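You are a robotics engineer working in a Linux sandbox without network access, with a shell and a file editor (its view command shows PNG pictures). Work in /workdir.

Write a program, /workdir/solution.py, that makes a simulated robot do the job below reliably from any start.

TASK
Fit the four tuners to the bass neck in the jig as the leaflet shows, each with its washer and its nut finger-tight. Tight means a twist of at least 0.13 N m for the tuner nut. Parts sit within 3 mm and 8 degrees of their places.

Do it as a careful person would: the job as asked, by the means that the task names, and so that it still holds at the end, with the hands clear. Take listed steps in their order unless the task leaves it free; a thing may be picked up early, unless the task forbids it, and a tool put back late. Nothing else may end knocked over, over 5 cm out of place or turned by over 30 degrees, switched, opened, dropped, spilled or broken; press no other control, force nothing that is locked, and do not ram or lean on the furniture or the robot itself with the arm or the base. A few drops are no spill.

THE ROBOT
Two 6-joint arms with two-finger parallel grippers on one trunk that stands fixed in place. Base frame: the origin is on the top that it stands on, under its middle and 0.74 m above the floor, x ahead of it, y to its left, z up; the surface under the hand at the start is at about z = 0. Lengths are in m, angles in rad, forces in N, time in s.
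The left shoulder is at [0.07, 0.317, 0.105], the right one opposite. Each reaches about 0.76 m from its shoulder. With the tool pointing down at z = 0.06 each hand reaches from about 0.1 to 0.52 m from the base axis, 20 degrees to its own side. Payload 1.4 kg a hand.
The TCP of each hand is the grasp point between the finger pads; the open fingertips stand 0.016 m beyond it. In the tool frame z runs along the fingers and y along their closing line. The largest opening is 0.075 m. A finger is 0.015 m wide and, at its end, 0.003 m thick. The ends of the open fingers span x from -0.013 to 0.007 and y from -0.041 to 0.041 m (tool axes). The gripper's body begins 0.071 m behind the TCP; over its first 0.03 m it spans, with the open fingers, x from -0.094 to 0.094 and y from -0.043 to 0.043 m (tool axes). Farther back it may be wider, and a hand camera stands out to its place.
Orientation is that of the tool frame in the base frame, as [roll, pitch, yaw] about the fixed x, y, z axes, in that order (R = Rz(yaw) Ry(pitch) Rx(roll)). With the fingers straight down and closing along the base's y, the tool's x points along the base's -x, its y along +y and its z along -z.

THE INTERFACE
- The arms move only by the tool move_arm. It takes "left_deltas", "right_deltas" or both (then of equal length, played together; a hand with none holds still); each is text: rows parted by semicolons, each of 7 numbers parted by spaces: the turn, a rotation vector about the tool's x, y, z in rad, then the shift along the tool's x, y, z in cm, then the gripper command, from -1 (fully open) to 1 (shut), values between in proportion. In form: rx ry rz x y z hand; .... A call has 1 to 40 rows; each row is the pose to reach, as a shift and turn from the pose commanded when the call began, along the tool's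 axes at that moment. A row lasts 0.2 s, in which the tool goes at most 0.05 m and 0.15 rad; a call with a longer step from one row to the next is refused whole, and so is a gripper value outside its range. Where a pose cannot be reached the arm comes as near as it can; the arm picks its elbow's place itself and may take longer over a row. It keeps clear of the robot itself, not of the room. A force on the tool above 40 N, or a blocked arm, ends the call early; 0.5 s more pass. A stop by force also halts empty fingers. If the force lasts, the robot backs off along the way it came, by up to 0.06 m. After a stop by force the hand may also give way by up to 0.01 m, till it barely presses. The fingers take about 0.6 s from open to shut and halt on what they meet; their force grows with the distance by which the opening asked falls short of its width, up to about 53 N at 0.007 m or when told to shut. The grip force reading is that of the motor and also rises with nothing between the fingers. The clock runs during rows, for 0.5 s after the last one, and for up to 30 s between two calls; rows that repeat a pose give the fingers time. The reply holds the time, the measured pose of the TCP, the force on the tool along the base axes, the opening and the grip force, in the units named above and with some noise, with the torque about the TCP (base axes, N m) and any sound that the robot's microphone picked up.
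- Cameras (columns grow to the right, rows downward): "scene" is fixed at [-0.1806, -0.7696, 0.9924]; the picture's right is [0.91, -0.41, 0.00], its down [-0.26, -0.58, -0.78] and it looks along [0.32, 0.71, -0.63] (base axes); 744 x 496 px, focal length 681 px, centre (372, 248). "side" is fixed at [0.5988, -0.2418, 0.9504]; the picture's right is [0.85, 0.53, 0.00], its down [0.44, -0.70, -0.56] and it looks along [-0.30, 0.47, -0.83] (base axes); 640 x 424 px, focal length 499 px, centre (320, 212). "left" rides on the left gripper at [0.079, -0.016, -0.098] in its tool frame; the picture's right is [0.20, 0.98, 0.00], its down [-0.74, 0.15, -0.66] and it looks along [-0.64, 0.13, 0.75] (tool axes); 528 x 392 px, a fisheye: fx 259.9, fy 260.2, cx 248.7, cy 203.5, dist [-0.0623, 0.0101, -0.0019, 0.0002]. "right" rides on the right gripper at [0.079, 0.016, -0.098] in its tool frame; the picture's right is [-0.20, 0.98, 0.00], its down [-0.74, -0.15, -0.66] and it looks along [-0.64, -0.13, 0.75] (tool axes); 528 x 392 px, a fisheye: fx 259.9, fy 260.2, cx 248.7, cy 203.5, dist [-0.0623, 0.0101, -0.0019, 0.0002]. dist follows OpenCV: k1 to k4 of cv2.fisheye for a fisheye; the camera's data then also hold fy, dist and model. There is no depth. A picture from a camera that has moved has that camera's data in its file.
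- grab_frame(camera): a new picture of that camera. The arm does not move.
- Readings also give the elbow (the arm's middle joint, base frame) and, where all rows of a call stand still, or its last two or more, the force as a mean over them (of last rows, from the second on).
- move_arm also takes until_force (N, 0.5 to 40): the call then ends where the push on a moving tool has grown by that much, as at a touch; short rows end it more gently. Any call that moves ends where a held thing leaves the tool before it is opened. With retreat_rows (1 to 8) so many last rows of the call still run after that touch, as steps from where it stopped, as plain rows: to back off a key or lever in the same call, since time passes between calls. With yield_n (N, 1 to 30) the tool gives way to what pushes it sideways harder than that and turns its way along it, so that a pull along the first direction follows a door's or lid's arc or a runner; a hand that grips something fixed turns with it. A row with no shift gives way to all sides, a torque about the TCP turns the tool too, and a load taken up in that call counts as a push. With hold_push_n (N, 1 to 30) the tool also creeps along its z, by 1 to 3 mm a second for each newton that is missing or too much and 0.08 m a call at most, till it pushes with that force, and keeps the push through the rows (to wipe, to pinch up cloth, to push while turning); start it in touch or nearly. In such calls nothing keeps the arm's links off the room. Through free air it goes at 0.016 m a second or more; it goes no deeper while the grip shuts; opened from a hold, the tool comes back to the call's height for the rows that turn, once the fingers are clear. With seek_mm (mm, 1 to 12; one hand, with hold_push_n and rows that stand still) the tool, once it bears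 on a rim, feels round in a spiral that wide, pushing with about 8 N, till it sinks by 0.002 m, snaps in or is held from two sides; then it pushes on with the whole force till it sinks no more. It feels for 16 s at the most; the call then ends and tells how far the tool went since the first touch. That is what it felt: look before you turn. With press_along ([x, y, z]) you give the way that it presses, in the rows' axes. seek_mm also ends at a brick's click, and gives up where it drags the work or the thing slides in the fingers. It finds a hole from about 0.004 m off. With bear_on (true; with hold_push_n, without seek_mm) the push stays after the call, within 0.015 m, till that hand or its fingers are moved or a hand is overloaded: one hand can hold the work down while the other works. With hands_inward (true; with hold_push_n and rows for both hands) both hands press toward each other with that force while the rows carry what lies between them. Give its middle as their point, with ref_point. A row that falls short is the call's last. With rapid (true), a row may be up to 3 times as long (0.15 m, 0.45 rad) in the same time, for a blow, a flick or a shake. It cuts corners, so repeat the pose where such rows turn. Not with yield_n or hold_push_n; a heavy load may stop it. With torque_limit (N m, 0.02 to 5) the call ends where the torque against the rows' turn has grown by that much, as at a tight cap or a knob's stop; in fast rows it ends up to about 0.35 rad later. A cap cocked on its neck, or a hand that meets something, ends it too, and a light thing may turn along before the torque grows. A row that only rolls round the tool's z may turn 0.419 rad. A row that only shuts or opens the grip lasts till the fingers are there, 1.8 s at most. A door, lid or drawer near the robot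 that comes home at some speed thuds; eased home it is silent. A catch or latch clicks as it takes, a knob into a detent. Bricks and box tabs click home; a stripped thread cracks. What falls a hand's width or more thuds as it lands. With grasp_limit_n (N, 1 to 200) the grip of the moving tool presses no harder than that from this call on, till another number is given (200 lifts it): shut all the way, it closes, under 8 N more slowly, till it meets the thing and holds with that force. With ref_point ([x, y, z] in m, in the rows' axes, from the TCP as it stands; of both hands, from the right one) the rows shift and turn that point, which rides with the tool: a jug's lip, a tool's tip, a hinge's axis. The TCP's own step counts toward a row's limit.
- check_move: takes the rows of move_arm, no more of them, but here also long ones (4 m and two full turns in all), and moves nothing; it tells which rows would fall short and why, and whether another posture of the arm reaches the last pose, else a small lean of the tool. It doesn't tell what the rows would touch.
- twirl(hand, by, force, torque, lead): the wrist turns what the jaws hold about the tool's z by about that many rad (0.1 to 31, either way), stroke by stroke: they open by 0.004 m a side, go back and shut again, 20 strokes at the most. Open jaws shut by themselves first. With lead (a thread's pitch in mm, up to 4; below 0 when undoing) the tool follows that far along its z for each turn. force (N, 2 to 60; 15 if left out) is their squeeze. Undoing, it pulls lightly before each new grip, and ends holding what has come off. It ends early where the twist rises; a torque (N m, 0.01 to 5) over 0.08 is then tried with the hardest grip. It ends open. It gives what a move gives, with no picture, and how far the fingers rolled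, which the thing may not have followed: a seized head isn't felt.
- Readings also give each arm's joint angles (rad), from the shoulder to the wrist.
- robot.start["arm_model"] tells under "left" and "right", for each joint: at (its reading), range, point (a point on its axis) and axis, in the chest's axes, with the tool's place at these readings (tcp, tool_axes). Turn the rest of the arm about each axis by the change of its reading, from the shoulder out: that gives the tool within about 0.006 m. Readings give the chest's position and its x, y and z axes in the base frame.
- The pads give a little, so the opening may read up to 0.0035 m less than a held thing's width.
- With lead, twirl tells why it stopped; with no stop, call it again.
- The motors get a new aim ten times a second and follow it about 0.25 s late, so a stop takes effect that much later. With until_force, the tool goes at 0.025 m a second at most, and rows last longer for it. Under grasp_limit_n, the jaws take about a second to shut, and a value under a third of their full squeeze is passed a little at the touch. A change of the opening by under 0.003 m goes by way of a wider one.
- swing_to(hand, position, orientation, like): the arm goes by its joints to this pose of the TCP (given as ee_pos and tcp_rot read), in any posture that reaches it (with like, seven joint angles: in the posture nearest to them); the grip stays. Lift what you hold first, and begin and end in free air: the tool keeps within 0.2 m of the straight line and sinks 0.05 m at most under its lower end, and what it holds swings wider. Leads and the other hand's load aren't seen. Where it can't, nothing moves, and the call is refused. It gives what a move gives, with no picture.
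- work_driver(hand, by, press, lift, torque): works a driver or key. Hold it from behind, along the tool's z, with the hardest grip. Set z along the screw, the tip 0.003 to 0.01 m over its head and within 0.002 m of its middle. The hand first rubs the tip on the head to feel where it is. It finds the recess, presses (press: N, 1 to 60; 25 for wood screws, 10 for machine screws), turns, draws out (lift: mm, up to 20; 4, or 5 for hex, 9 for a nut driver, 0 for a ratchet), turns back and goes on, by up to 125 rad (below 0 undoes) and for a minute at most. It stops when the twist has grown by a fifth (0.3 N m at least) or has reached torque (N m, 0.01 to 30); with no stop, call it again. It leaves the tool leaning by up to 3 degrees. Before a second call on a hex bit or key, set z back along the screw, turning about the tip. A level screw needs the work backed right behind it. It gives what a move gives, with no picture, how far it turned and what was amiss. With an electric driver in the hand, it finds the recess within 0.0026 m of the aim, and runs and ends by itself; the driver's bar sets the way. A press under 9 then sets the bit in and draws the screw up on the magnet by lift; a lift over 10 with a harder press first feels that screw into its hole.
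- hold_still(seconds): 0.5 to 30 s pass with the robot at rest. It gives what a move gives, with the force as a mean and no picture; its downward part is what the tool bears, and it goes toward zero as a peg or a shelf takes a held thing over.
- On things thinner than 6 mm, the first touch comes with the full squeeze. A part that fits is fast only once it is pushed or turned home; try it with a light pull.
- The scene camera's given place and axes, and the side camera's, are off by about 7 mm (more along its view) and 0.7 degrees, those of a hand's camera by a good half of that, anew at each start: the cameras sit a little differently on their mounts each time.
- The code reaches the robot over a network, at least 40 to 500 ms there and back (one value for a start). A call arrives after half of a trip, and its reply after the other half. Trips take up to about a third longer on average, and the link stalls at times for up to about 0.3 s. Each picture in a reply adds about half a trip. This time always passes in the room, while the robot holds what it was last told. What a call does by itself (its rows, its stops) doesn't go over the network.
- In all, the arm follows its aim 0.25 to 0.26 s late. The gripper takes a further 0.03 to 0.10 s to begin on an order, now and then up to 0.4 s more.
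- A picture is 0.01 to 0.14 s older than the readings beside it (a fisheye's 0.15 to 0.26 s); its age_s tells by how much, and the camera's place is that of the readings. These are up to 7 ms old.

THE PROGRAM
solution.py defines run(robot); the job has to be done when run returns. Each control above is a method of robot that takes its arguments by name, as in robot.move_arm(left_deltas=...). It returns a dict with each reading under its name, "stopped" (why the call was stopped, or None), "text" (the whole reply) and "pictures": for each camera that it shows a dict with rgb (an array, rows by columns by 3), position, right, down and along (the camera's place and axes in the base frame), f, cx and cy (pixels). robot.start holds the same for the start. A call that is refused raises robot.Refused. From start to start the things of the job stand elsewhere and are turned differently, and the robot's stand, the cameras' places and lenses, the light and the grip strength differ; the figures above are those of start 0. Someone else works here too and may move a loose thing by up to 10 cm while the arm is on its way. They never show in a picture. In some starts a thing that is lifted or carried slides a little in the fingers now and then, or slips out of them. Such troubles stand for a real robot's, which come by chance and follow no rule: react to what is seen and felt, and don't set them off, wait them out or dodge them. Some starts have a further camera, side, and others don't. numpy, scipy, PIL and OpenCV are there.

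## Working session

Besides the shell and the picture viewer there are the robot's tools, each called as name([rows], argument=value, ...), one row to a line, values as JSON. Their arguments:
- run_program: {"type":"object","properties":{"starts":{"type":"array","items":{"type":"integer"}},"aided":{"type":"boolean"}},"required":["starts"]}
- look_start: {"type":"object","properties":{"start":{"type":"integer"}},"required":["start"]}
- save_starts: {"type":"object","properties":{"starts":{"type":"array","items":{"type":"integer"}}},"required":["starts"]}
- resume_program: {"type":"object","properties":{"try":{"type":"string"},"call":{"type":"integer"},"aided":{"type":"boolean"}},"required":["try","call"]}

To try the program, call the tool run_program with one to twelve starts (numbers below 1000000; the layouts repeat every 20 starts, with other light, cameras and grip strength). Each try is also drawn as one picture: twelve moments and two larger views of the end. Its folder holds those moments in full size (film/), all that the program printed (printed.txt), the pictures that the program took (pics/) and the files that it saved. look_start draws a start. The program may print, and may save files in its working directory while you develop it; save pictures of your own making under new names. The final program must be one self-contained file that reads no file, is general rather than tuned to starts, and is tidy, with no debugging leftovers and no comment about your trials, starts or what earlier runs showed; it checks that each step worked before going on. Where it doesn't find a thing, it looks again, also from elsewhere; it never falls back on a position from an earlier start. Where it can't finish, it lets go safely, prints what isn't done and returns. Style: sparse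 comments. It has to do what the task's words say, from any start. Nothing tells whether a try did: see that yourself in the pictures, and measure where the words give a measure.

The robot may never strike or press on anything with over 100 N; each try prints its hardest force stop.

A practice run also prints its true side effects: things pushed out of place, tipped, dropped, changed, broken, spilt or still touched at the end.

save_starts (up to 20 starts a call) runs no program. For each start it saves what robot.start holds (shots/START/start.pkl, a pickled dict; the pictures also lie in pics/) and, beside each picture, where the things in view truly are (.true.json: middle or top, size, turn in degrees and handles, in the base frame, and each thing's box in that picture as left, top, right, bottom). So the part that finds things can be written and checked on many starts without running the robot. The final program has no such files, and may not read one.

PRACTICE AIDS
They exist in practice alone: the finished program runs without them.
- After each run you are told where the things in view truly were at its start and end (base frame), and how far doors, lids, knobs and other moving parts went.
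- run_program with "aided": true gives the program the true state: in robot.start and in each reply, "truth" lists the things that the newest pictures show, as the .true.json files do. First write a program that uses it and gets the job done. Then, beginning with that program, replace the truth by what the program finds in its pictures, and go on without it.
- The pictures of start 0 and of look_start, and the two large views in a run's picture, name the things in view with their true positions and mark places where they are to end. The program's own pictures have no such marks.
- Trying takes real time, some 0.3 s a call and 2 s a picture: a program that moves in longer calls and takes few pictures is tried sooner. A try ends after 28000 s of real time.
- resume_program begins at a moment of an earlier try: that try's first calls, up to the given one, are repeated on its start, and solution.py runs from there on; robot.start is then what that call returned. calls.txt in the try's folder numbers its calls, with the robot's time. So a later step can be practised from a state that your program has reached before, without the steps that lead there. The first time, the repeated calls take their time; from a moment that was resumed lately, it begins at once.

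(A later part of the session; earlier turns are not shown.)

```bash
cd /workdir && cat > solution.py <<'EOF'
def run(robot):
    print(robot.start['text'])
EOF
cat src/g_job.py
```

```text
# ---------------------------------------------------------------- the job

NECK_SEAT, OVER_POSTS, BALANCE, PEG_SPAN = .024, .088, .198, .052
TURN = 2 * np.pi
NUT_TURNS, NUT_TWIST = 6, .22  # from the top of the thread to the washer; N m beyond the wrist's friction


class Neck:
    name, width, weight, solids = 'neck', .049, 2.8, SOLIDS['neck']
    stuck = False


class Job(Hands):
    def __init__(self, robot):
        super().__init__(robot)
        self.checked, self.leeway, self.tight, self.board_places = False, .0016, set(), []

    @property
    def jig(self):
        return self.estimate.pose('jig')

    @property
    def board(self):
        return self.estimate.pose('board')

    def fitted(self, kind):
        return [part for part in self.parts if part.kind is kind and part.post is not None]

    def open_posts(self, kind):
        return sorted({0, 1, 2, 3} - {part.post for part in self.fitted(kind)})

    def missing(self):
        return [kind for kind in (Tuner, Washer, Nut) if len(self.loose(kind)) < len(self.open_posts(kind))]

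    def peer(self, arm, u, v, z):
        """Looks at the jig's head from above."""
        self.park(self.other(arm))
        arm.opening = .004
        self.rise(arm, at(self.jig, (u, v, z)), yaw_of(self.jig))
        return self.look(arm)

    # ------------------------------------------------------------ finding and tidying

    def lumps(self, views, spot):
        """Nuts that lean on something and mirror it too much to be made out; they still cover the table."""
        area, fixtures = np.repeat(spot[:2], 2) + [-.03, .0295, -.03, .0295], self.fixtures()
        grid = np.mgrid[area[0]:area[1]:MM, area[2]:area[3]:MM, 0:1].reshape(3, -1).T
        table, known = np.swapaxes([view.without(self.solids()).plan(view.table, area, .008, MM) for view in views], 0, 1)
        covered = ((table * known).max(0) < .5) & (known.sum(0) > 1)
        covered &= openness(grid, fixtures + self.solids()).reshape(covered.shape) > .002
        patches = zip(*cv2.connectedComponentsWithStats(covered.astype(np.uint8))[2:])
        places = [grid[0] + [y * MM, x * MM, 0] for (_, _, *sides, size), (x, y) in patches
                  if 130 < size < 480 and 9 < min(sides) and max(sides) < 28]
        return [Part(LeaningNut, flat(*p)) for p in places
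                if norm((p - spot)[:2]) < .012 and any(inside(solid, p, .02) for solid in fixtures)]

    def inspect(self, spots):
        """Looks closely at spots for a washer or nut that is missing."""
        for spot in spots:
            if {Washer, Nut} & set(self.missing()):
                log('inspect', spot / MM)
                views = self.look_round(spot, .05)
                if not self.admit(views, spot, [Washer, Nut, LeaningNut, UprightNut]):
                    self.parts += self.lumps(views, spot)

    def inspect_posts(self):
        """Finds a washer or nut that has come to sit on a post by itself."""
        kind = Washer if self.open_posts(Washer) else Nut
        views = self.look_round(self.jig[:3, 3], .11) if self.neck_on and kind in self.missing() else []
        for post in self.open_posts(kind) if views else ():
            seen = [self.round_post(view, post) for view in views]
            if kind is Washer:
                part = Part(Washer, self.on_post(post, 0)) if self.has_washer(seen, post) else None
            else:
                part = recognise(seen, self.on_post(post, 0)[:3, 3], Nut, self.on_post(post, .007)[2, 3])
            if part and apart(part.T, self.on_post(post, 0)) < .003:
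                part.post, part.arm, part.turned = post, self.fitter, 0
                part.heading = yaw_of(inv(self.on_post(post, 0)) @ part.T)
                self.parts.append(part)

    def seek(self):
        """Looks for missing parts: where they were lost, on the posts, at odd glints, and then everywhere."""
        while self.hints and self.missing():
            hint = self.hints.pop()
            log('seek', hint / MM)
            self.discover(self.look_round(hint, .12))
            self.glints.sort(key=lambda p: norm(p - hint))
        self.inspect_posts()
        self.inspect(self.glints[:4])
        if self.missing():
            self.survey()
            self.inspect(self.glints[:6])
        self.searched = self.undone()

    def awkward(self):
        """The parts that cannot be picked up as they lie, or are where a tuner or the neck is to go."""
        room, margin = (self.reserved()[2:], .014) if self.open_posts(Tuner) else (self.reserved(), .034)
        return [part for part in self.loose(Tuner) if part.stuck and not part.doubts] + [
            part for part in self.loose(Nut) + self.loose(Washer)
            if part.stuck or (not self.neck_on and abs(part.T[2, 3] - WASHER_SEAT) > .0005
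                              and any(inside(solid, part.middle, margin) for solid in room))]

    def tidy(self):
        part = self.awkward()[0]
        if issubclass(part.kind, Tuner):
            self.shift(part)
        elif part.stuck or part.doubts > 1 or not self.shift(part):
            self.rake(part)
        part.doubts += 1

    def key_room(self, board):
        """The room between the tuners' keys and the pegs of a board that stands so."""
        pegs = at(board, np.array([(s * u, v, 0) for u, v in PEGS for s in (1, -1)]) * MM)
        return openness(pegs, self.reserved()).min() - Washer.width / 2

    def board_goal(self, riders):
        """A place near its first one where the peg board is clear of the keys and of everything else."""
        start, home = self.board, self.board_places[0]
        others = self.fixtures(['jig', 'neck']) + [s for part in self.parts if part not in riders for s in part.solids()]

        def worth(T):
            rims = (at(nudged(start, way * gap(T, start)), board_shape()[:, :3]) for way in (.5, 1))
            free = sum(min(openness(rim, others).min(), -self.strangeness(rim).max(), .005) for rim in rims)
            return min(self.key_room(T), .012) + 2 * free - .1 * apart(T, home)

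        return max((flat(*shift) @ home for r in (.02, .028, .036) for shift in ring(r, 24)), key=worth)

    def drag_board(self):
        """Draws the peg board by two bare pegs out of the way of the tuners' keys."""
        self.board_places.append(self.board)
        riders = [part for part in self.loose(Loose) if inside(self.fixtures(['board'])[0], part.middle, .012)]
        goal, obstacles, points = self.board_goal(riders), self.obstacles(), hand_points(PEG_SPAN + SPARE)
        grasps = [flat(.019, v, .0095) @ fingertips(heading, 0) for v in (-.04, 0, .04) for heading in (0, np.pi)]
        effort, arm, grasp = min(((self.effort(arm, self.board @ grasp, points, obstacles, .04), arm, grasp)
                                  for arm in self.arms for grasp in grasps), key=lambda option: option[0])
        log('drag', arm.name, round(effort, 2), mm(gap(goal, self.board)), self.key_room(goal) / MM, grasp[:3, 3] / MM)
        if effort == np.inf:
            raise Trouble('there is no way to take hold of the peg board')
        self.park(self.other(arm))
        arm.opening = PEG_SPAN + SPARE
        self.travel(arm, raised(self.board @ grasp, .03))
        self.look(arm)
        arm.line(raised(self.board @ grasp, .008))
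        arm.settle(self.board @ grasp, .0015)
        arm.grip(0)
        log(' grip', arm.width / MM, arm.miss(self.board @ grasp) / MM, arm.force)
        if abs(arm.width - PEG_SPAN) > .005:
            raise Trouble('the fingers missed the pegs')
        self.parts = [part for part in self.parts if part not in riders]
        self.estimate.place('board', goal, None)
        arm.line(goal @ grasp, .15)
        log(' dragged', arm.miss(goal @ grasp) / MM, arm.force)
        arm.grip(PEG_SPAN + SPARE)
        self.withdraw(arm, .05)
        self.survey()

    # ------------------------------------------------------------ tuners

    def tipped(self, post, side, tip, short, z):
        """A tuner with one inner corner of its housing tipped down, `short` of that corner of its pocket."""
        corner = np.array([-12.2, 12.5 if side > 0 else -16.8, 0]) * MM
        turn = np.array([-6 * side, -7, 0]) * DEG * tip
        return self.pocket(post) @ frame(corner + [short, -side * short, z], turn) @ frame(-corner)

    def seat_tuner(self):
        """Tips one corner into the pocket, slides it home and lowers the rest."""
        posts, self.checked = self.open_posts(Tuner), False
        arm = self.fetch(Tuner, [self.pocket(post) for post in posts], .03)
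        part = arm.part
        efforts = {(post, side): sum(self.stance(arm, part, arm.hold, [T], .03)[0] for T in (
            self.pocket(post), self.tipped(post, side, 1, .0025, .002))) for post in posts for side in (-1, 1)}
        post, side = min(efforts, key=efforts.get)
        for _ in range(3):
            self.travel(arm, self.tipped(post, side, 1, .0025, .025) @ inv(arm.hold))
            if not self.check_hold(arm) and not self.fickle:
                raise Trouble('a tuner sits oddly in the fingers')
            inward, grasp = self.pocket(post)[:3, :3] @ (-1, side, 0), inv(arm.hold)
            arm.settle(self.tipped(post, side, 1, .0025, .007) @ grasp, .0012, arm.hold[:3, 3])
            for tip, short, z, sideways, downward in ((1, .0025, .001, 0, 1.5), (1, -.0007, .001, 2.5, 2),
                                                      (0, -.0007, 0, 2.5, 3)):
                arm.line(self.tipped(post, side, tip, short, z) @ grasp, .2, sideways * inward - downward * UP)
            arm.shake(arm.aim_for(arm.joints(self.pocket(post) @ grasp), -2 * UP), .6, 8)
            log(' home', post, side, mm(gap(inv(self.pocket(post)) @ part.T, np.eye(4))), arm.force)
            if part.T[2, 3] < POCKET_FLOOR + .0014:
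                break
            arm.line(raised(arm.tool, .015), .3)
            side = -side if efforts[post, -side] < np.inf else side
        else:
            raise Trouble('a tuner does not sink into its pocket')
        self.let_go(arm)
        part.T, part.post = self.pocket(post), post
        self.withdraw(arm, .082)

    def check_tuners(self):
        views = [self.peer(self.right, .005, v, .13) for v in (-.06, .05)]
        for part in self.fitted(Tuner):
            seen = [view.without(self.solids(part)) for view in views]
            T, agreement = best(agrees(seen, Part(Tuner, frame(shift) @ part.T), Tuner.spread, (5, 4, 3, 2, 2, 2), False)
                                for shift in np.r_[ring(0, 1), ring(.003, 6), ring(.002, 4, POCKET_DEPTH)])
            log(' tuner', part.post, round(agreement, 2), mm(gap(inv(part.T) @ T, np.eye(4))))
            if part.doubts < 3 and (agreement < .5 or norm(gap(T, part.T)[:3]) > self.leeway):
                part.T, part.post, part.doubts = T, None, part.doubts + 1
        self.checked = not self.open_posts(Tuner)

    # ------------------------------------------------------------ the neck

    def neck_grasp(self, arm):
        """The tool pose on the neck's shaft with which the whole way is easiest."""
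        start, goal = self.estimate.pose('neck'), raised(self.jig, NECK_SEAT)
        way = start, raised(start, .055), raised(self.jig, OVER_POSTS), goal
        obstacles, points = Obstacles(self.fixtures(['jig', 'board']) + self.solids()), hand_points(Neck.width + SPARE)
        found = []
        for shift in (0, -.01, .01, -.02, .02):
            for pitch in np.arange(0, 46, 5) * DEG:
                grasp = flat(0, BALANCE + shift, .004) @ fingertips(-np.pi / 2, pitch)
                slack = min(room(arm.joints(T @ grasp)) for T in way)
                if slack > .05 and min(obstacles.clearance(at(T @ grasp, points)) for T in (start, goal)) > .002:
                    found.append((grasp, -2 * pitch - 40 * abs(shift) - 6 * max(.2 - slack, 0) - self.whim()))
        if not found:
            raise Trouble('there is no way to take hold of the neck')
        log('neck grasp', best(found)[1], best(found)[0][:3, 3] / MM, tilt_of(best(found)[0]) / DEG)
        return best(found)[0]

    def confirm_neck(self, arm):
        view = self.look(arm)
        view = view if 'neck' in view.agreed else self.look(arm)
        shaft = at(self.estimate.pose('neck'), [(u, v, .028) for u in (-.012, .012) for v in np.arange(.12, .24, .005)])
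        there = (sample(view.table, view.project(shaft)) * view.sees(shaft)).mean() < .2
        if 'neck' not in view.agreed and (view.agreed or not there):
            self.estimate.marks['neck'].shape = None
            raise Trouble('the neck is no longer where it was')

    def sight_neck(self, eye):
        """Measures how the neck lies in the left hand. Returns how far it has slid."""
        arm, view = self.left, self.picture(eye).without(eye.solids())
        guess, fits = arm.tool @ arm.hold, []
        for slide in (0, .007, .014, .021, -.007):
            fits.append(fit([view], neck_shape(True), raised(guess, -slide), (.005, .005, .01, .05, .03, .03),
                            (10, 8, 6, 4, 3, 2, 2)))
            if fits[-1][1] > .7:
                break
        T, agreement = best(fits)
        log(' neck', eye.name, round(agreement, 2), mm(gap(T @ flat(0, BALANCE), guess @ flat(0, BALANCE))),
            'on jig', mm(gap(inv(self.jig) @ T, np.eye(4))), arm.force)
        if agreement < .4 or not arm.holds:
            raise Trouble('the neck is not seen in the hand')
        arm.part.T, arm.hold = T, inv(arm.tool) @ T
        return norm(at(T, (0, BALANCE, 0)) - at(guess, (0, BALANCE, 0)))

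    def lift_neck(self):
        """Takes the neck at its balance, and again if it slides."""
        arm = self.left
        grasp = self.neck_grasp(arm)
        arm.opening = Neck.width + SPARE
        self.travel(arm, raised(self.estimate.pose('neck') @ grasp, .055))
        self.look(arm)
        arm.line(raised(self.estimate.pose('neck') @ grasp, .04))
        for _ in range(4):
            self.confirm_neck(arm)
            T = self.estimate.pose('neck') @ grasp
            arm.line(raised(T, .008))
            arm.settle(T, .002)
            self.look(arm)
            neck = Part(Neck, self.estimate.pose('neck'))
            hold = inv(arm.tool) @ neck.T
            arm.grip(0)
            log(' grip', arm.width / MM, arm.miss(T) / MM, arm.force)
            arm.carry(neck, hold)
            arm.line(raised(T, .025), .3)
            if self.sight_neck(arm) < .005:
                return
            arm.line(self.estimate.pose('neck') @ inv(arm.hold), .3)
            self.let_go(arm)
            self.estimate.place('neck', self.estimate.pose('neck'), neck_shape(True), (.003, .003, 1e-5, 1e-5, 1e-5, .02))
            self.withdraw(arm, .045)
        raise Trouble('the neck keeps sliding in the fingers')

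    def return_neck(self):
        arm, home, way = self.left, self.estimate.pose('neck'), []
        if apart(arm.part.T, self.jig) < .09:
            way += [raised(arm.part.T, OVER_POSTS - arm.part.T[2, 3]), self.jig @ flat(.11, 0, OVER_POSTS)]
        if apart(arm.part.T, home) > .02:
            way += [self.jig @ flat(.11, 0, .055), raised(home, .05)]
        for T in way + [home]:
            arm.line(arm.leaned(T @ inv(arm.hold), 0), .3)
        self.let_go(arm)

    def lower_neck(self, goal, within, tries):
        """Steers the headstock to a pose under the eye of the right hand; whether it got down that far."""
        arm = self.left
        log('level', gap(inv(self.jig) @ goal, np.eye(4))[:3] / MM)
        for _ in range(tries):
            arm.settle(goal @ inv(arm.hold), within, arm.hold[:3, 3], 2)
            self.sight_neck(self.right)
            if norm(gap(arm.part.T, goal)[:3] * [1, 1, .4]) < within:
                break
        return arm.part.T[2, 3] < goal[2, 3] + .008

    def sink_neck(self, over, *levels):
        """Lines the headstock up over a step in the posts and takes it down, a little aside if it hangs."""
        for aside in np.r_[ring(0, 2), ring(.001, 4, 0, np.pi / 2)]:
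            centre = self.jig @ frame(aside)
            self.lower_neck(raised(centre, over), .001, 3)
            if all(self.lower_neck(raised(centre, level), .002, 2) for level in levels):
                return
        self.leeway *= .75
        for part in self.fitted(Tuner):
            part.doubts = 2
        raise Trouble('the headstock has caught on a tuner')

    def fit_neck(self):
        arm, jig = self.left, self.jig
        self.peer(self.right, .035, -.01, .15)
        self.lift_neck()
        for places in ((raised(arm.part.T, .03), jig @ flat(.11, 0, .055)),
                       (jig @ flat(.11, 0, OVER_POSTS), raised(jig, OVER_POSTS))):
            up, over = (T @ inv(arm.hold) for T in places)
            arm.follow(arm.straight(up), arm.straight(over, up), pace=.4)
            self.sight_neck(arm)
        self.sight_neck(self.right)
        self.sink_neck(.072, .057)
        self.sink_neck(.051, .042, .032, .022)
        self.let_go(arm)
        self.estimate.place('neck', raised(jig, NECK_SEAT), neck_shape(False), (.001, .001, .001, .01, .01, .005))
        self.estimate.marks['jig'].shape, self.neck_on = None, True
        self.withdraw(arm, .075)
        views = [self.peer(self.right, .01, v, .13) for v in (.06, -.05)]
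        miss = gap(self.estimate.pose('neck'), raised(jig, NECK_SEAT))
        log(' neck at', mm(miss))
        if not any('neck' in view.agreed for view in views) or norm(miss[:3]) > .0045:
            self.estimate.marks['jig'].shape, self.estimate.marks['neck'].shape = jig_shape(), None
            self.neck_on = self.checked = False
            raise Trouble('the neck does not lie in the jig')

    # ------------------------------------------------------------ washers and nuts

    def on_post(self, post, z, yaw=0.):
        """The pose on a post at a height over the headstock."""
        return self.estimate.pose('neck') @ flat(*np.array(HOLES[post]) * MM, HEAD_TOP + z, yaw)

    def round_post(self, view, post):
        return view.without([at(self.on_post(post, 0), prism(polygon(5.5, 8), 0, 28) * MM)])

    def has_washer(self, views, post):
        face = at(self.on_post(post, 0), ring(.0102, 24, .002))
        bare = np.concatenate([sample(view.wood, view.project(face))[view.sees(face)] for view in views])
        log(' washer', post, len(bare), round(float(bare.mean()), 2) if len(bare) else None)
        return len(bare) > 4 and bare.mean() < .5

    def thread_on(self, kind, z, push):
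        """Brings a washer or a nut down a free post to a height."""
        post = self.open_posts(kind)[0]
        places = [self.on_post(post, .005, yaw) for yaw in np.arange(0, 360, 15) * DEG]
        arm = self.fetch(kind, places, .045)
        part = arm.part
        yaw = yaw_of(inv(self.on_post(post, 0)) @ self.stance(arm, part, arm.hold, places, .045)[1])
        self.travel(arm, self.on_post(post, .04, yaw) @ inv(arm.hold))
        self.check_hold(arm)
        grasp, point = inv(arm.hold), arm.hold[:3, 3]
        arm.settle(self.on_post(post, .034, yaw) @ grasp, .0012, point)
        arm.line(self.on_post(post, .016, yaw) @ grasp, .25)
        log(' post', post, mm(gap(part.T, self.on_post(post, .016, yaw))), arm.force)
        arm.settle(self.on_post(post, .013, yaw) @ grasp, .0007, point)
        for harder in (0, 1.5, 3):
            arm.shake(arm.aim_for(arm.joints(self.on_post(post, z, yaw) @ grasp), -(push + harder) * UP))
            log(' down', mm(gap(part.T, self.on_post(post, 0, yaw))), arm.force)
            if arm.holds and part.T[2, 3] < self.on_post(post, z + .003)[2, 3]:
                return arm, part, post
        raise Trouble(f'a {kind.name} has not gone down its post')

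    def fit_washer(self):
        arm, washer, post = self.thread_on(Washer, .005, 0)
        self.let_go(arm)
        self.withdraw(arm, .082)
        washer.T, washer.post = self.on_post(post, 0), post
        if not self.has_washer([self.round_post(self.look(arm), post)], post):
            self.lose(washer)
            raise Trouble('a washer is not seen on its post')

    def start_nut(self):
        arm, nut, post = self.thread_on(Nut, .008, 3)
        arm.carry(None)
        nut.post, nut.arm, nut.turned, nut.heading = post, arm, 0, yaw_of(self.tips(arm, post))

    def tips(self, arm, post):
        """Where the fingertips stand and head, seen from the foot of a post."""
        return inv(self.on_post(post, 0)) @ arm.tool @ frame(TIP) @ FLIP

    def astride(self, post, z, *headings):
        """Upright tool poses round a post, from one heading to another."""
        count = int(np.ptp(headings) / .15) + 1
        return [self.on_post(post, z) @ fingertips(h, 0) for h in np.linspace(headings[-1], headings[0], count, False)][::-1]

    def wrist_span(self, arm, post, heading):
        """The headings between which the hand can turn round a post, from the given one."""
        ends = [heading] * 2
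        for i, step in enumerate((-DEG, DEG)):
            for _ in range(270):
                T = self.astride(post, .005, ends[i] + 3 * step)[0]
                if room(arm.joints(T)) < .02 or arm.reach(at(T, CAMERA)) < .085:
                    break
                ends[i] += step
        return ends

    def tighten_nut(self):
        """Runs a nut down its thread in long strokes, then creeps on until it resists enough."""
        nut = next(nut for nut in self.fitted(Nut) if nut.post not in self.tight)
        arm, post, sixth, low, drags, creep = nut.arm, nut.post, TURN / 6, .0045, [.05], 0
        ahead = arm.outward(self.on_post(post, 0)[:3, 3]) - yaw_of(self.on_post(post, 0))
        heading = ahead + (1.1 + wrap(nut.heading - ahead - 1.1, sixth) if arm.opening > 0 else wrap(nut.heading - ahead))
        last, first = self.wrist_span(arm, post, heading)
        if arm.opening > 0:
            self.park(self.other(arm))
            arm.opening, heading = Nut.width + .014, first - (first - heading) % sixth
            self.travel(arm, self.astride(post, .04, heading)[0])
            self.look(arm)
            arm.line(self.astride(post, low, heading)[0])
        while nut.turned < (NUT_TURNS + 4) * TURN:
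            if heading < last + 5 * DEG or arm.opening > 0:
                arm.grip(Nut.width + .014)
                start, heading = heading, heading + (first - heading) // sixth * sixth
                arm.follow(self.astride(post, low, start, heading))
                arm.grip(0)
                if arm.width < Nut.width - .004:
                    self.lose(nut)
                    raise Trouble('a nut is not on its post')
            goal, limit = (heading - 4 * DEG, {}) if creep else (last, {'torque_limit': .15})
            try:
                arm.follow(self.astride(post, max(self.tips(arm, post)[2, 3], low - .001), heading, goal), push=-2 * UP, **limit)
                drags += [] if creep else [arm.twist]
            except Stopped as stop:
                if 'torque' not in str(stop):
                    raise
                goal, creep = last + (yaw_of(self.tips(arm, post)) - last + 1) % TURN - 1, 6
            nut.turned += heading - goal
            heading = nut.heading = goal
            twist = arm.twist - np.median(drags)
            log(' turn', round(nut.turned / TURN, 2), self.tips(arm, post)[:3, 3] / MM, arm.force, arm.twist, round(arm.width / MM, 1))
            if twist > NUT_TWIST and creep:
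                break
            creep = 5 if twist > .08 else max(creep - 1, 0)
        arm.grip(Nut.width + .014)
        self.withdraw(arm, .082)
        nut.T = self.on_post(post, Washer.height)
        if not (NUT_TURNS - 1.5) * TURN < nut.turned < (NUT_TURNS + 4) * TURN:
            raise Trouble('a nut does not run down its thread')
        self.tight.add(post)

    # ------------------------------------------------------------ one step after another

    def undone(self):
        counts = {'tuners to seat': len(self.open_posts(Tuner)), 'neck to fit': int(not self.neck_on),
                  'washers to put on': len(self.open_posts(Washer)), 'nuts to tighten': 4 - len(self.tight)}
        return ', '.join(f'{count} {what}' for what, count in counts.items() if count)

    def next_step(self):
        if self.ground is False or self.estimate.marks['neck'].shape is None:
            return self.survey
        if len(self.fitted(Nut)) > len(self.tight):
            return self.tighten_nut
        if self.missing() and self.searched != self.undone():
            return self.seek
        if self.open_posts(Tuner) and self.key_room(self.board) < .002 and len(self.board_places) < 3:
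            return self.drag_board
        if self.awkward():
            return self.tidy
        if self.neck_on:
            return self.fit_washer if self.open_posts(Washer) else self.start_nut
        if self.open_posts(Tuner):
            return self.seat_tuner
        return self.fit_neck if self.checked else self.check_tuners

    def recover(self):
        """Lays down what the hands hold and draws them back."""
        self.searched = None
        for arm in self.arms:
            part = arm.part
            if part and part.kind is Neck:
                self.estimate.marks['neck'].shape, self.checked = None, False
            if arm.holds and part.kind is Neck:
                self.return_neck()
            elif arm.holds:
                self.back_away(arm)
                self.put_aside(arm)
            elif part:
                arm.carry(None)
                if part.kind is not Neck:
                    self.lose(part)
            if arm.opening == 0:
                arm.grip(min(arm.width + SPARE, OPEN))
            self.back_away(arm)
            self.withdraw(arm, .09)

    def give_up(self, arm):
        """Lowers what a hand still holds until it rests, and lets go."""
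        if arm.holds:
            with suppress(Stopped):
                arm.follow(arm.straight(raised(arm.tool, -arm.part.T[2, 3])), pace=.2, until_force=8)
        if arm.opening == 0:
            arm.carry(None)
            arm.grip(min(arm.width + SPARE, OPEN))

    def work(self):
        steps, troubles, troubled = Counter(), Counter(), False
        while (troubled or self.undone()) and steps[self.undone()] < 40 + 3 * troubled:
            stage = self.undone()
            steps[stage], self.fickle = steps[stage] + 1, min(.4 * troubles[stage], 1.2)
            try:
                step = self.recover if troubled else self.next_step()
                step()
                troubled = False
                mark(self, step.__name__)
                log('parts', *(f'{p.kind.__name__[0]}{(p.middle / MM).round().astype(int)}' for p in self.parts if p.post is None)) if step.__name__ in ('survey', 'seek') else 0  # log
            except Trouble as trouble:
                print(f'Trouble: {trouble}.')
                troubles[stage], troubled = troubles[stage] + 1, True
        for arm in self.arms:
            try:
                self.give_up(arm)
                self.park(arm)
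            except Trouble as trouble:
                print(f'Trouble: {trouble}.')
        print(f'Not done: {self.undone()}.' if self.undone() else 'All four tuners are fitted.')


def run(robot):
    job = Job(robot)
    job.wake()
    job.work()
```

resume_program(try="040_start116", call=289)

```text
start 116: the program ran to its end; ended at 667 s after 0 calls; force stops 0; side effects: bass neck is still touched; picture: runs/041_start116/film.png
truly, at the start (base frame, m): bass neck middle [0.473, -0.016, 0.016], turned -89.0 degrees; bass tuner middle [0.376, 0.358, 0.027], turned -88.0 degrees; tuner washer middle [0.338, 0.075, 0.016], turned 90.0 degrees; bass tuner middle [0.352, 0.273, 0.027], turned -88.0 degrees; tuner washer middle [0.338, 0.035, 0.016], turned 90.0 degrees; bass tuner middle [0.305, 0.148, 0.027], turned -156.0 degrees; tuner washer middle [0.338, -0.005, 0.016], turned 90.0 degrees; bass tuner middle [0.535, 0.319, 0.027], turned 25.0 degrees; tuner washer middle [0.338, -0.045, 0.016], turned 90.0 degrees; tuner nut middle [0.296, -0.034, 0.004], turned 172.0 degrees; tuner nut middle [0.272, 0.387, 0.004], turned 148.0 degrees; tuner nut middle [0.344, -0.093, 0.004], turned -166.0 degrees; tuner nut middle [0.216, -0.015, 0.004], turned 96.0 degrees; scrap tray middle [0.392, -0.395, 0.016], turned -90.0 degrees; blown tube middle [0.247, -0.405, 0.052], turned -90.0 degrees; tube rest middle [0.247, -0.405, 0.01], turned -90.0 degrees
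truly, at the end (base frame, m): bass neck middle [0.376, 0.004, 0.075], turned -90.0 degrees; bass tuner middle [0.213, -0.207, 0.039], turned 90.0 degrees; tuner washer middle [0.338, 0.075, 0.016], turned 90.0 degrees; bass tuner middle [0.302, -0.138, 0.039], turned -90.0 degrees; tuner washer middle [0.338, 0.035, 0.016], turned 90.0 degrees; bass tuner middle [0.213, -0.149, 0.039], turned 90.0 degrees; tuner washer middle [0.338, -0.005, 0.016], turned 90.0 degrees; bass tuner middle [0.301, -0.197, 0.04], turned -93.0 degrees; tuner washer middle [0.338, -0.045, 0.016], turned 90.0 degrees; tuner nut middle [0.177, -0.054, 0.004], turned -153.0 degrees; tuner nut middle [0.272, 0.387, 0.004], turned 148.0 degrees; tuner nut middle [0.344, -0.093, 0.004], turned -166.0 degrees; tuner nut middle [0.177, 0.007, 0.004], turned 148.0 degrees; peg board middle [0.357, 0.015, 0.01], turned -90.0 degrees; blown tube middle [0.247, -0.405, 0.052], turned -90.0 degrees; bass neck leaflet middle [0.643, 0.009, 0.133], turned -89.0 degrees
time_s: 667.4
left_ee_pos: [0.3656, 0.0009, 0.08]
left_tcp_rot: [3.012, -0.096, 1.611]
left_force: [0.8, -1.1, -3.3]
left_torque: [-0.26, -0.17, -0.01]
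left_width: 0.0445
left_grip_force: 52.2
left_joint angles: [0.897, 0.798, 0.0, 0.915, 1.429, 1.731, -0.639]
left_elbow: [0.1879, 0.1384, 0.2903]
left hand out of reach, approached as far as the arm can: row 3 (row 3: joint 4 at its end (1 is at the shoulder); short by 0.004 m and 0.035 rad)
right_ee_pos: [0.2924, -0.1899, 0.1497]
right_tcp_rot: [-3.126, -0.014, -3.138]
right_force: [-0.3, -0.6, 0.7]
right_torque: [-0.01, -0.01, -0.01]
right_width: 0.0041
right_grip_force: 0.0
right_joint angles: [0.384, 0.117, 0.0, 1.606, 1.438, 1.58, 0.38]
right_elbow: [0.1065, -0.2797, 0.3667]
left joints allow a turn about the tool's z of: [1.396, 0.0]
chest position: [-0.0001, -0.0, 0.105]
chest axes: [[1.0, 0.0, 0.0], [0.0, 1.0, 0.0], [0.0, 0.0, 1.0]]
```

```bash
cd /workdir && cp tmp/solution_040.py solution.py && cat src/f_hands.py
```

```text
# ---------------------------------------------------------------- picking up and putting down

def hand_points(width):
    """Points on the fingers, the gripper's body and the camera, in the tool frame."""
    rows = [(x, y, -71) for x in (-94, -60, 30, 60, 94) for y in (-43, -14, 14, 43)] + [(110, 0, -90)]
    for z in np.r_[16, 13:-50:-5]:
        far, thick = np.interp(z, (-54, 13, 16), (-68, -7, -4)), np.interp(z, (-54, -10, 16), (25, 7, 3))
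        rows += [(x, s * (width / 2 / MM + t), z) for x in np.linspace(far, 6.5, int((6.5 - far) / 7) + 2)
                 for s in (-1, 1) for t in (0, thick)]
    return np.array(rows) * MM


class Obstacles:
    """Upright prisms around some solids, and the table. Height above them counts fourfold."""

    def __init__(self, solids):
        self.planes = np.zeros((len(solids) + 1, 16, 4)) - [0, 0, 0, 1]
        self.planes[:, -1] = 0, 0, 4, 0
        for planes, solid in zip(self.planes, solids):
            hull = cv2.approxPolyDP(footprint(solid), 3e-4, True)[:15, 0]
            out = (np.roll(hull, -1, 0) - hull)[:, ::-1] * [1, -1]
            out /= norm(out)[:, None]
            planes[:len(hull), :2], planes[:len(hull), 3] = out, -(solid[:, :2] @ out.T).max(0)
            planes[-1, 3] = -4 * solid[:, 2].max()

    def distances(self, points):
        return (self.planes[..., :3] @ points.T + self.planes[..., 3:]).max(1).min(0)

    def clearance(self, points):
        return self.distances(points).min()


def openness(points, solids):
    """How far places lie from the nearest solid, seen from above."""
    return Obstacles([solid + UP for solid in solids]).distances(points * [1, 1, 0] + UP / 2)


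def fingertips(heading, pitch):
    """The tool pose with the fingertips' lowest corner on the level of the origin."""
    return down(UP * .006 * abs(np.sin(pitch)), heading, pitch) @ frame(-TIP)


class Hands(Bench):
    @property
    def fitter(self):
        """The arm that is best placed for the jig's head."""
        return min(self.arms, key=lambda arm: abs(arm.reach(self.estimate.pose('jig')[:3, 3]) - .27))

    def obstacles(self, skip=None):
        return Obstacles(self.fixtures() + self.solids(skip))

    def travel(self, arm, T):
        """Takes a hand over whatever is in the way; a load is carried no higher than it has to be."""
        arm.anchor()
        start, obstacles = arm.tool, self.obstacles(arm.part)
        points = hand_points(arm.opening if arm.part is None else arm.width)
        if arm.part:
            points = np.vstack([points] + [at(inv(start), solid) for solid in arm.part.solids()])
        heights = np.array([start[2, 3], T[2, 3]])
        lowest = min(*heights, .13) if arm.part else max(min(heights[0], .13), heights[1], .095 * (apart(start, T) > .02))
        count = 3 + int(apart(start, T) / .02 + norm(gap(start, T)[3:]) / .3)
        ways, needs = [], np.zeros(count, int)
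        for level in np.arange(lowest, max(*heights, .2) + .01, .01):
            ends = [arm.leaned(raised(P, max(level - P[2, 3], -bool(arm.part)))) for P in (start, T)]
            joints = np.linspace(*map(arm.joints, ends), count)
            ways.append([arm.pose(q) for q in joints])
            blocked = np.array([room(q) < .03 or obstacles.clearance(at(tool, points) - [0, 0, .008]) < .012
                                for q, tool in zip(joints, ways[-1])])
            if arm.part:
                blocked[[0, -1]] |= level < np.minimum(heights, .13) - .005
            needs[blocked] = len(ways)
            if not blocked.any():
                break
        if arm.part:
            steps = np.maximum(abs(np.arange(count) - np.arange(count)[:, None]) - 1, 0)
            way = [ways[min(need, len(ways) - 1)][i] for i, need in enumerate((needs - 2 * steps).max(1))]
            log(' carry', [round(P[2, 3] / MM) for P in way])
        else:
            way = ends
        arm.follow(way[:1], way[1:], [T])

    def effort(self, arm, T, points, obstacles, lift):
        """How awkward a tool pose is; infinite if it does not fit or cannot be left upward."""
        q = arm.joints(T)
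        slack = min(room(q), room(arm.joints(raised(T, lift))))
        clear = obstacles.clearance(at(T, points)) if slack > .04 and not arm.cramped(T) else 0
        if clear < .0015:
            return np.inf
        hull = arm.hull(T)
        strange = self.strangeness(hull)
        if (strange[abs(hull[:, 1]) > WALLS] > .01).any():
            return np.inf
        return (3 * tilt_of(T) + .2 * q[5] ** 2 + 4 * max(.2 - slack, 0) + 300 * max(.0045 - clear, 0)
                + 60 * max(strange.max() + .01, 0) + self.whim())

    def grasps(self, arm, part, pitches, askew=False):
        """The ways to take hold of a part, easiest first: (effort, tool pose)."""
        kind, obstacles = part.kind, self.obstacles(part)
        levels = [(0, kind.grip)] + [(.2, .0005)] * (kind.grip < 0)
        turns = [(0, 0)] + [(.5, a * DEG) for a in (15, 30, 45) if askew and kind is Nut]
        points = np.r_[hand_points(kind.width), hand_points(kind.width + SPARE)]
        found = []
        for (low, z), (off, turn), heading, pitch in product(levels, turns, kind.turns, pitches):
            T = part.T @ flat(0, 0, z) @ fingertips(heading + turn, pitch * DEG)
            effort = self.effort(arm, T, points, obstacles, kind.height - kind.grip + .02)
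            if effort < np.inf:
                found.append((low + off + effort, T))
        return sorted(found, key=lambda pair: pair[0])

    def ranked(self, poses, kind, solids):
        """The tool poses that an arm can take among the solids, easiest first: (effort, arm, tool pose)."""
        obstacles, points = Obstacles(self.fixtures() + solids), hand_points(kind.width + SPARE)
        found = [(self.effort(arm, T, points, obstacles, .05) + .3 * (arm is not self.fitter), arm, T)
                 for arm, T in product(self.arms, poses)]
        return sorted((option for option in found if option[0] < np.inf), key=lambda option: option[0])

    def post_grasps(self, tuner, leans, skip):
        """The ways to take a tuner across its slanting post, leaning toward the tip."""
        p, own = at(tuner.T, LeaningTuner.held), tuner.solids()
        place = flat(*p[:2], max(p[2] - .008, own[0][:, 2].min() + .0015), np.arctan2(*tuner.T[1::-1, 2]))
        poses = [place @ fingertips(heading, way * lean * DEG) for lean in leans for heading, way in ((0, -1), (np.pi, 1))]
        return self.ranked(poses, Tuner, self.solids(skip) + own[:2])

    def key_grasps(self, tuner):
        """The ways to take a fallen tuner by the flat of its key."""
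        post = tuner.T[:3, 2]
        place = flat(*at(tuner.T, TunerByKey.held), np.arctan2(-post[0], post[1])) @ frame(turn=(np.arcsin(post[2]), 0, 0))
        poses = [place @ flat(0, 0, z) @ fingertips(heading, pitch * DEG)
                 for z, heading, pitch in product((-.006, .002), (0, np.pi), range(-30, 31, 15))]
        return self.ranked(poses, TunerByKey, self.solids(tuner) + tuner.solids()[::2])

    def stance(self, arm, part, hold, places, lift):
        """The easiest of the places for a part held so: (effort, the part's pose)."""
        obstacles, points = self.obstacles(part), hand_points(part.kind.width + SPARE)
        return min(((self.effort(arm, T @ inv(hold), points, obstacles, lift), T) for T in places),
                   key=lambda pair: pair[0], default=(np.inf, None))

    def confirm(self, view, part):
        """Fits a lying part to a close view; whether it is there."""
        view, reaches = view.without(self.solids(part)), (8, 6, 4, 3, 2, 2)
        T, agreement = agrees([view], part, part.kind.spread, reaches)
        log(' confirm', part.kind.name, round(agreement, 2), mm(gap(T, part.T)))
        if agreement < .5:
            T, agreement = agrees([view.shaded()], part, part.kind.spread, reaches, False)
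            log(' shaded', round(agreement, 2), mm(gap(T, part.T)))
            if agreement < .7:
                spot = at(part.T, -part.kind.guesses[0][0][:3, 3] + [0, 0, .007])
                found = None if part.kind.stuck else recognise([view], spot, part.kind, part.T[2, 3])
                if found is None or apart(found.T, part.T) > .012:
                    return False
                T = found.T
        part.T = T
        return True

    def pick(self, arm, part, T):
        kind, hold, part.tries = part.kind, inv(T) @ part.T, part.tries + 1
        if part.tries > 3:
            self.parts.remove(part)
            raise Trouble(f'a {kind.name} cannot be got at')
        self.park(self.other(arm))
        arm.opening = kind.width + SPARE
        self.travel(arm, raised(T, np.vstack(part.solids())[:, 2].max() + .016 - at(T, TIP)[2]))
        if not (self.confirm(self.look(arm), part) or self.confirm(self.look(arm), part)):
            self.lose(part)
            raise Trouble(f'a {kind.name} is no longer where it was')
        turn = wrap(gap(part.T, T @ hold)[5], 60 * DEG) if issubclass(kind, (Nut, FallenTuner)) else 0
        T = nudged(T, np.r_[0, 0, 0, 0, 0, turn])
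        T = frame(at(part.T, kind.held) - at(T @ hold, kind.held)) @ T
        if self.obstacles(part).clearance(at(T, hand_points(arm.opening))) < 0 or room(arm.joints(T)) < .02:
            raise Trouble(f'a {kind.name} lies otherwise than it seemed to')
        arm.follow(arm.straight(raised(T, .008)), arm.straight(T, raised(T, .008)), pace=.4)
        log(' down', arm.miss(T) / MM, arm.force)
        if norm(arm.miss(T)) > kind.leeway:
            arm.settle(T, kind.leeway)
        if norm(arm.miss(T)) > kind.leeway + .0025:
            raise Trouble(f'the fingers do not get down round a {kind.name}')
        if kind is Washer and at(T, TIP)[2] > part.T[2, 3]:
            arm.line(T, .2, -3 * UP)
        hold = inv(arm.tool) @ part.T
        hold[1, 3] -= at(hold, kind.held)[1]
        arm.grip(0)
        log(' grip', kind.name, round(arm.width / MM, 1), arm.miss(T) / MM, arm.force)
        if not kind.width - .0045 < arm.width < kind.width + .004:
            self.lose(part)
            raise Trouble(f'the fingers missed a {kind.name}')
        part.source, part.tries = part.T, 0
        arm.carry(part, hold)
        arm.line(raised(T, .018))
        self.check_hold(arm)

    def check_hold(self, arm):
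        """Measures how the part sits in the fingers; whether that can be relied on."""
        view, part = self.look(arm), arm.part
        if not arm.holds:
            raise Trouble(f'a {part.kind.name} has slipped out')
        slides, level = part.kind.slides, at(inv(arm.hold), TIP)[2]
        if arm.dangles and level < .033:
            arm.hold, slides = flat(0, 0, .043 - level) @ arm.hold, (0, -.008, -.004, .004, .008, .012)
        fits = [agrees([view], Part(part.kind, arm.tool @ flat(0, 0, slide) @ arm.hold),
                       (.0015, .0015, .002 if slide else .0007, .04, .04, .06), (6, 4, 3, 2, 2), False)
                for slide in slides]
        T, agreement = fits[0] if fits[0][1] > .6 else best(fits)
        log(' hold', round(agreement, 2), mm(gap(inv(arm.tool) @ T, arm.hold)), round(arm.width / MM, 1))
        if agreement > .45 and not issubclass(part.kind, FallenTuner):
            arm.hold = inv(arm.tool) @ T
        part.T = arm.tool @ arm.hold
        return agreement > .45 and not arm.dangles

    def let_go(self, arm):
        part = arm.part
        arm.carry(None)
        arm.grip(part.kind.width + SPARE)
        return part

    def withdraw(self, arm, z):
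        """Draws the fingertips straight up to a level."""
        if at(arm.tool, TIP)[2] < z:
            arm.line(arm.leaned(raised(arm.tool, z - at(arm.tool, TIP)[2])), .6)

    def back_away(self, arm):
        """Takes a hand that has come up against the robot itself toward the open room on its own side."""
        if arm.hemmed:
            with suppress(Stopped):
                self.withdraw(arm, .09)
            way = (arm.foot + (.3, 0, 0) - arm.tool[:3, 3])[:2]
            arm.line(arm.leaned(flat(*way * .08 / max(norm(way), .08)) @ arm.tool))

    def pocket(self, post):
        u, v = HOLES[post]
        return self.estimate.pose('jig') @ flat(u * MM, v * MM, POCKET_FLOOR, 0 if u > 0 else np.pi)

    def reserved(self):
        """The room that the neck and its tuners take up in the jig."""
        return ([at(self.estimate.pose('jig'), solid * MM) for solid in SOLIDS['neck']]
                + [solid for post in range(4) for solid in Part(Tuner, self.pocket(post)).solids()])

    def loose(self, kind):
        return sorted((part for part in self.parts if issubclass(part.kind, kind) and part.post is None),
                      key=lambda part: apart(part.T, self.estimate.pose('jig')) + .2 * part.tries + .3 * self.whim())

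    def free_spots(self, part):
        """Clear places on the table within easy reach of the fitting arm, the best for the part first."""
        grid = np.mgrid[.11:.48:.01, -.34:.56:.01, 0:1].reshape(3, -1).T
        reach, strange = self.fitter.reach(grid), self.strangeness(grid)
        clear = np.minimum(openness(grid, self.fixtures() + self.solids(part)), openness(grid, self.reserved()) - .012)
        for glint in self.glints:
            clear = np.minimum(clear, norm((grid - glint)[:, :2]) - .025)
        way = norm((grid - part.T[:3, 3])[:, :2])
        cost = way + part.moves * abs(reach - .3) - 4 * np.minimum(clear, .045) + 4 * np.maximum(strange, -.07)
        good = (way > .04) & (reach > .19) & (reach < .42) & (strange < -.045) & (clear > .026)
        return grid[good][np.argsort(cost[good])]

    def posture(self, part, hold):
        """How a part held so is set down: a tuner upright enough to fall on its base, or else as it lay."""
        axis, over = np.cross(UP, hold[2, :3]), tilt_of(hold) - 45 * DEG
        if not part.kind.stuck or (over < 0 and hold[2, 2] < 0):
            lowest = at(inv(hold), hand_points(part.kind.width + SPARE))[:, 2].min()
            return flat(0, 0, np.clip(.0012 - lowest, 0, .006))
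        if over < 26 * DEG and hold[2, 2] < 0:
            return resting(axis / norm(axis) * over)
        return resting(gap(part.source, np.eye(4))[3:])

    def resting_place(self, arm, part, hold, spots):
        """The pose in which a part held so can be laid down on one of the spots; None if there is none."""
        obstacles, points, posture = self.obstacles(part), np.vstack(part.kind.solids) * MM, self.posture(part, hold)
        for p in spots[arm.reach(spots) < .48][:60]:
            places = [flat(*p, yaw) @ posture for yaw in np.arange(0, 360, 20) * DEG]
            places = [T for T in places if obstacles.clearance(at(T, points) + [0, 0, .004]) > .01
                      and self.strangeness(at(T, points)).max() < -.025
                      and (T[2, 2] > .5 or self.post_grasps(Part(part.kind, T), [40], part))]
            effort, place = self.stance(arm, part, hold, places, .03)
            if effort < 3 * tilt_of(hold) + .8 + self.fickle:
                return place

    def put_aside(self, arm):
        """Lays the part in a hand down on a free place, or else back where it came from."""
        part = arm.part
        place = self.resting_place(arm, part, arm.hold, self.free_spots(part))
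        place = part.source if place is None else place
        log(' to', place[:3, 3] / MM)
        self.travel(arm, raised(place, .025) @ inv(arm.hold))
        sure = not issubclass(part.kind, Tuner) or self.check_hold(arm)
        target = place @ inv(arm.hold)
        arm.line(target, .25)
        log(' put', arm.miss(target) / MM, arm.force)
        if abs(arm.miss(target)[2]) > .0015:
            arm.settle(target, .002, tries=1)
        if sure and arm.miss(target)[2] > .008 and place is not part.source:
            self.glints.append(place[:3, 3])
            arm.line(raised(arm.tool, .02))
            raise Trouble(f'something lies where a {part.kind.name} is to be put down')
        self.let_go(arm)
        part.T = place if place is part.source or part.kind.stuck else flat(*part.middle[:2], 0, yaw_of(part.T))
        self.withdraw(arm, place[2, 3] + max(part.kind.height, .02) + .016)
        if part.kind.stuck:
            self.lose(part)

    def shift(self, part):
        """Lays a part on a clear place within easy reach of the fitting arm; whether there was a way."""
        fallen = issubclass(part.kind, FallenTuner)
        if fallen:
            options = self.post_grasps(part, (40, 35), part) + self.key_grasps(part)[:4]
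        elif part.kind is LeaningTuner:
            options = self.post_grasps(part, range(-20, 41, 10), part)
        else:
            options = sorted(((effort + .3 * (arm is not self.fitter), arm, T) for arm in self.arms
                              for effort, T in self.grasps(arm, part, range(-45, 46, 5), askew=True)[:3]),
                             key=lambda option: option[0])
        spots = self.free_spots(part)
        for effort, arm, T in options:
            if fallen:
                part.kind = TunerByKey if abs(T[:3, 1] @ part.T[:3, 2]) > .5 else FallenTuner
            if self.resting_place(arm, part, inv(T) @ part.T, spots) is not None:
                log('shift', part.kind.__name__, arm.name, round(effort, 2), part.T[:3, 3] / MM, round(tilt_of(T) / DEG))
                self.pick(arm, part, T)
                self.put_aside(arm)
                part.moves += 1
                return True
        return False

    def rake(self, part):
        """Draws a nut or washer with the shut fingertips toward open ground, where it comes to lie flat."""
        obstacles, points, floor = self.obstacles(part), hand_points(.001), max(part.solids()[0][:, 2].min(), 0)
        walls = [solid for solid in self.fixtures() + self.solids(part) if solid[:, 2].max() > floor + .004]
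        shifts = at(flat(0, 0, 0, yaw_of(part.T)), part.kind.rakes)
        worth = np.minimum(openness(part.middle + shifts, walls), .025) - .15 * norm(shifts)
        shift = shifts[np.argmax([value + .005 * self.whim() for value in worth])]
        way, options = flat(*part.middle[:2], floor + part.kind.rake_height, np.arctan2(shift[1], shift[0])), []
        by_hole = part.kind is Nut
        for heading in np.array(range(0, 360, 45) if by_hole else (-90, 90)) * DEG:
            reach = np.arange(0, norm(shift) + .003, .003) if by_hole else np.arange(-.018, norm(shift) - .008, .003)
            stroke = [way @ flat(s, 0) @ fingertips(heading, 0) @ flat(-.001 * by_hole, 0) for s in reach]
            for i, T in enumerate(stroke):
                while obstacles.clearance(at(stroke[i], points)) < .002:
                    stroke[i] = raised(stroke[i], .001)
            options += [(sum(self.effort(arm, T, points, obstacles, .04) + 50 * T[2, 3] for T in stroke), arm, stroke)
                        for arm in self.arms]
        effort, arm, stroke = min(options, key=lambda option: option[0])
        log('rake', part.kind.__name__, arm.name, round(effort, 2), part.middle / MM, shift / MM, [round(at(T, TIP)[2] / MM) for T in stroke])
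        self.lose(part)
        if effort == np.inf:
            raise Trouble(f'there is no way to get at a {part.kind.name}')
        self.park(self.other(arm))
        arm.opening = .001
        self.travel(arm, raised(stroke[0], .025))
        if vanished([self.look(arm)], part):
            raise Trouble(f'a {part.kind.name} is no longer where it was')
        arm.line(stroke[0], .3)
        arm.settle(stroke[0], .0015, tries=1)
        arm.follow(stroke, pace=.06)
        if by_hole:
            arm.settle(stroke[-1], tries=1)
        log(' raked', arm.miss(stroke[-1]) / MM, arm.force)
        self.withdraw(arm, floor + .035)

    def fetch(self, kind, places, lift):
        """Picks a part up in a hand that can set it at one of the places. Returns the hand."""
        for part in self.loose(kind):
            for _ in range(0 if part.stuck else 3):
                choice = (np.inf,)
                for arm in self.arms:
                    far = 2.5 * (arm is not self.fitter and arm.reach(places[0][:3, 3]) > .38)
                    for effort, T in self.grasps(arm, part, kind.pitches)[:40]:
                        if far + effort >= choice[0]:
                            break
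                        total = far + effort + self.stance(arm, part, inv(T) @ part.T, places, lift)[0]
                        choice = min(choice, (total, arm, T), key=lambda option: option[0])
                if choice[0] > 2.5 + self.fickle and self.shift(part):
                    continue
                if choice[0] == np.inf:
                    part.stuck = kind is not Tuner
                    break
                total, arm, T = choice
                log('fetch', part.kind.name, arm.name, round(total, 2), part.T[:3, 3] / MM, round(tilt_of(T) / DEG))
                self.pick(arm, part, T)
                return arm
        for part in self.loose(kind):
            if kind is Tuner or not part.stuck:
                self.lose(part)
        raise Trouble(f'no {kind.name} can be picked up')

    def look_round(self, p, level):
        """Pictures of a place from three sides, from no lower than `level` and clear of walls."""
        arm = min(self.arms, key=lambda arm: abs(arm.reach(p) - .3))
        self.park(self.other(arm))
        arm.opening = .004
        obstacles, points, views = self.obstacles(), hand_points(.004), []
        inward = at(self.estimate.pose('jig'), (.07, .2, 0)) - p
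        for turn in np.array([-50, 0, 50]) * DEG:
            for back, z in product(np.arange(0, .15, .02), np.arange(level, .17, .01)):
                place = p + back * inward / max(norm(inward), .14)
                way = arm.outward(place)
                place = arm.foot + at(flat(0, 0, 0, way), (np.clip(arm.reach(place), .17, .5), 0, 0))
                T = arm.leaned(flat(*place[:2], z, way + turn) @ down((.01, 0, 0)))
                if (obstacles.clearance(at(T, points) - [0, 0, .008]) > .012 and not arm.cramped(T)
                        and self.strangeness(arm.hull(T)).max() < .005):
                    break
            self.travel(arm, T)
            views.append(self.look(arm))
        return views
```

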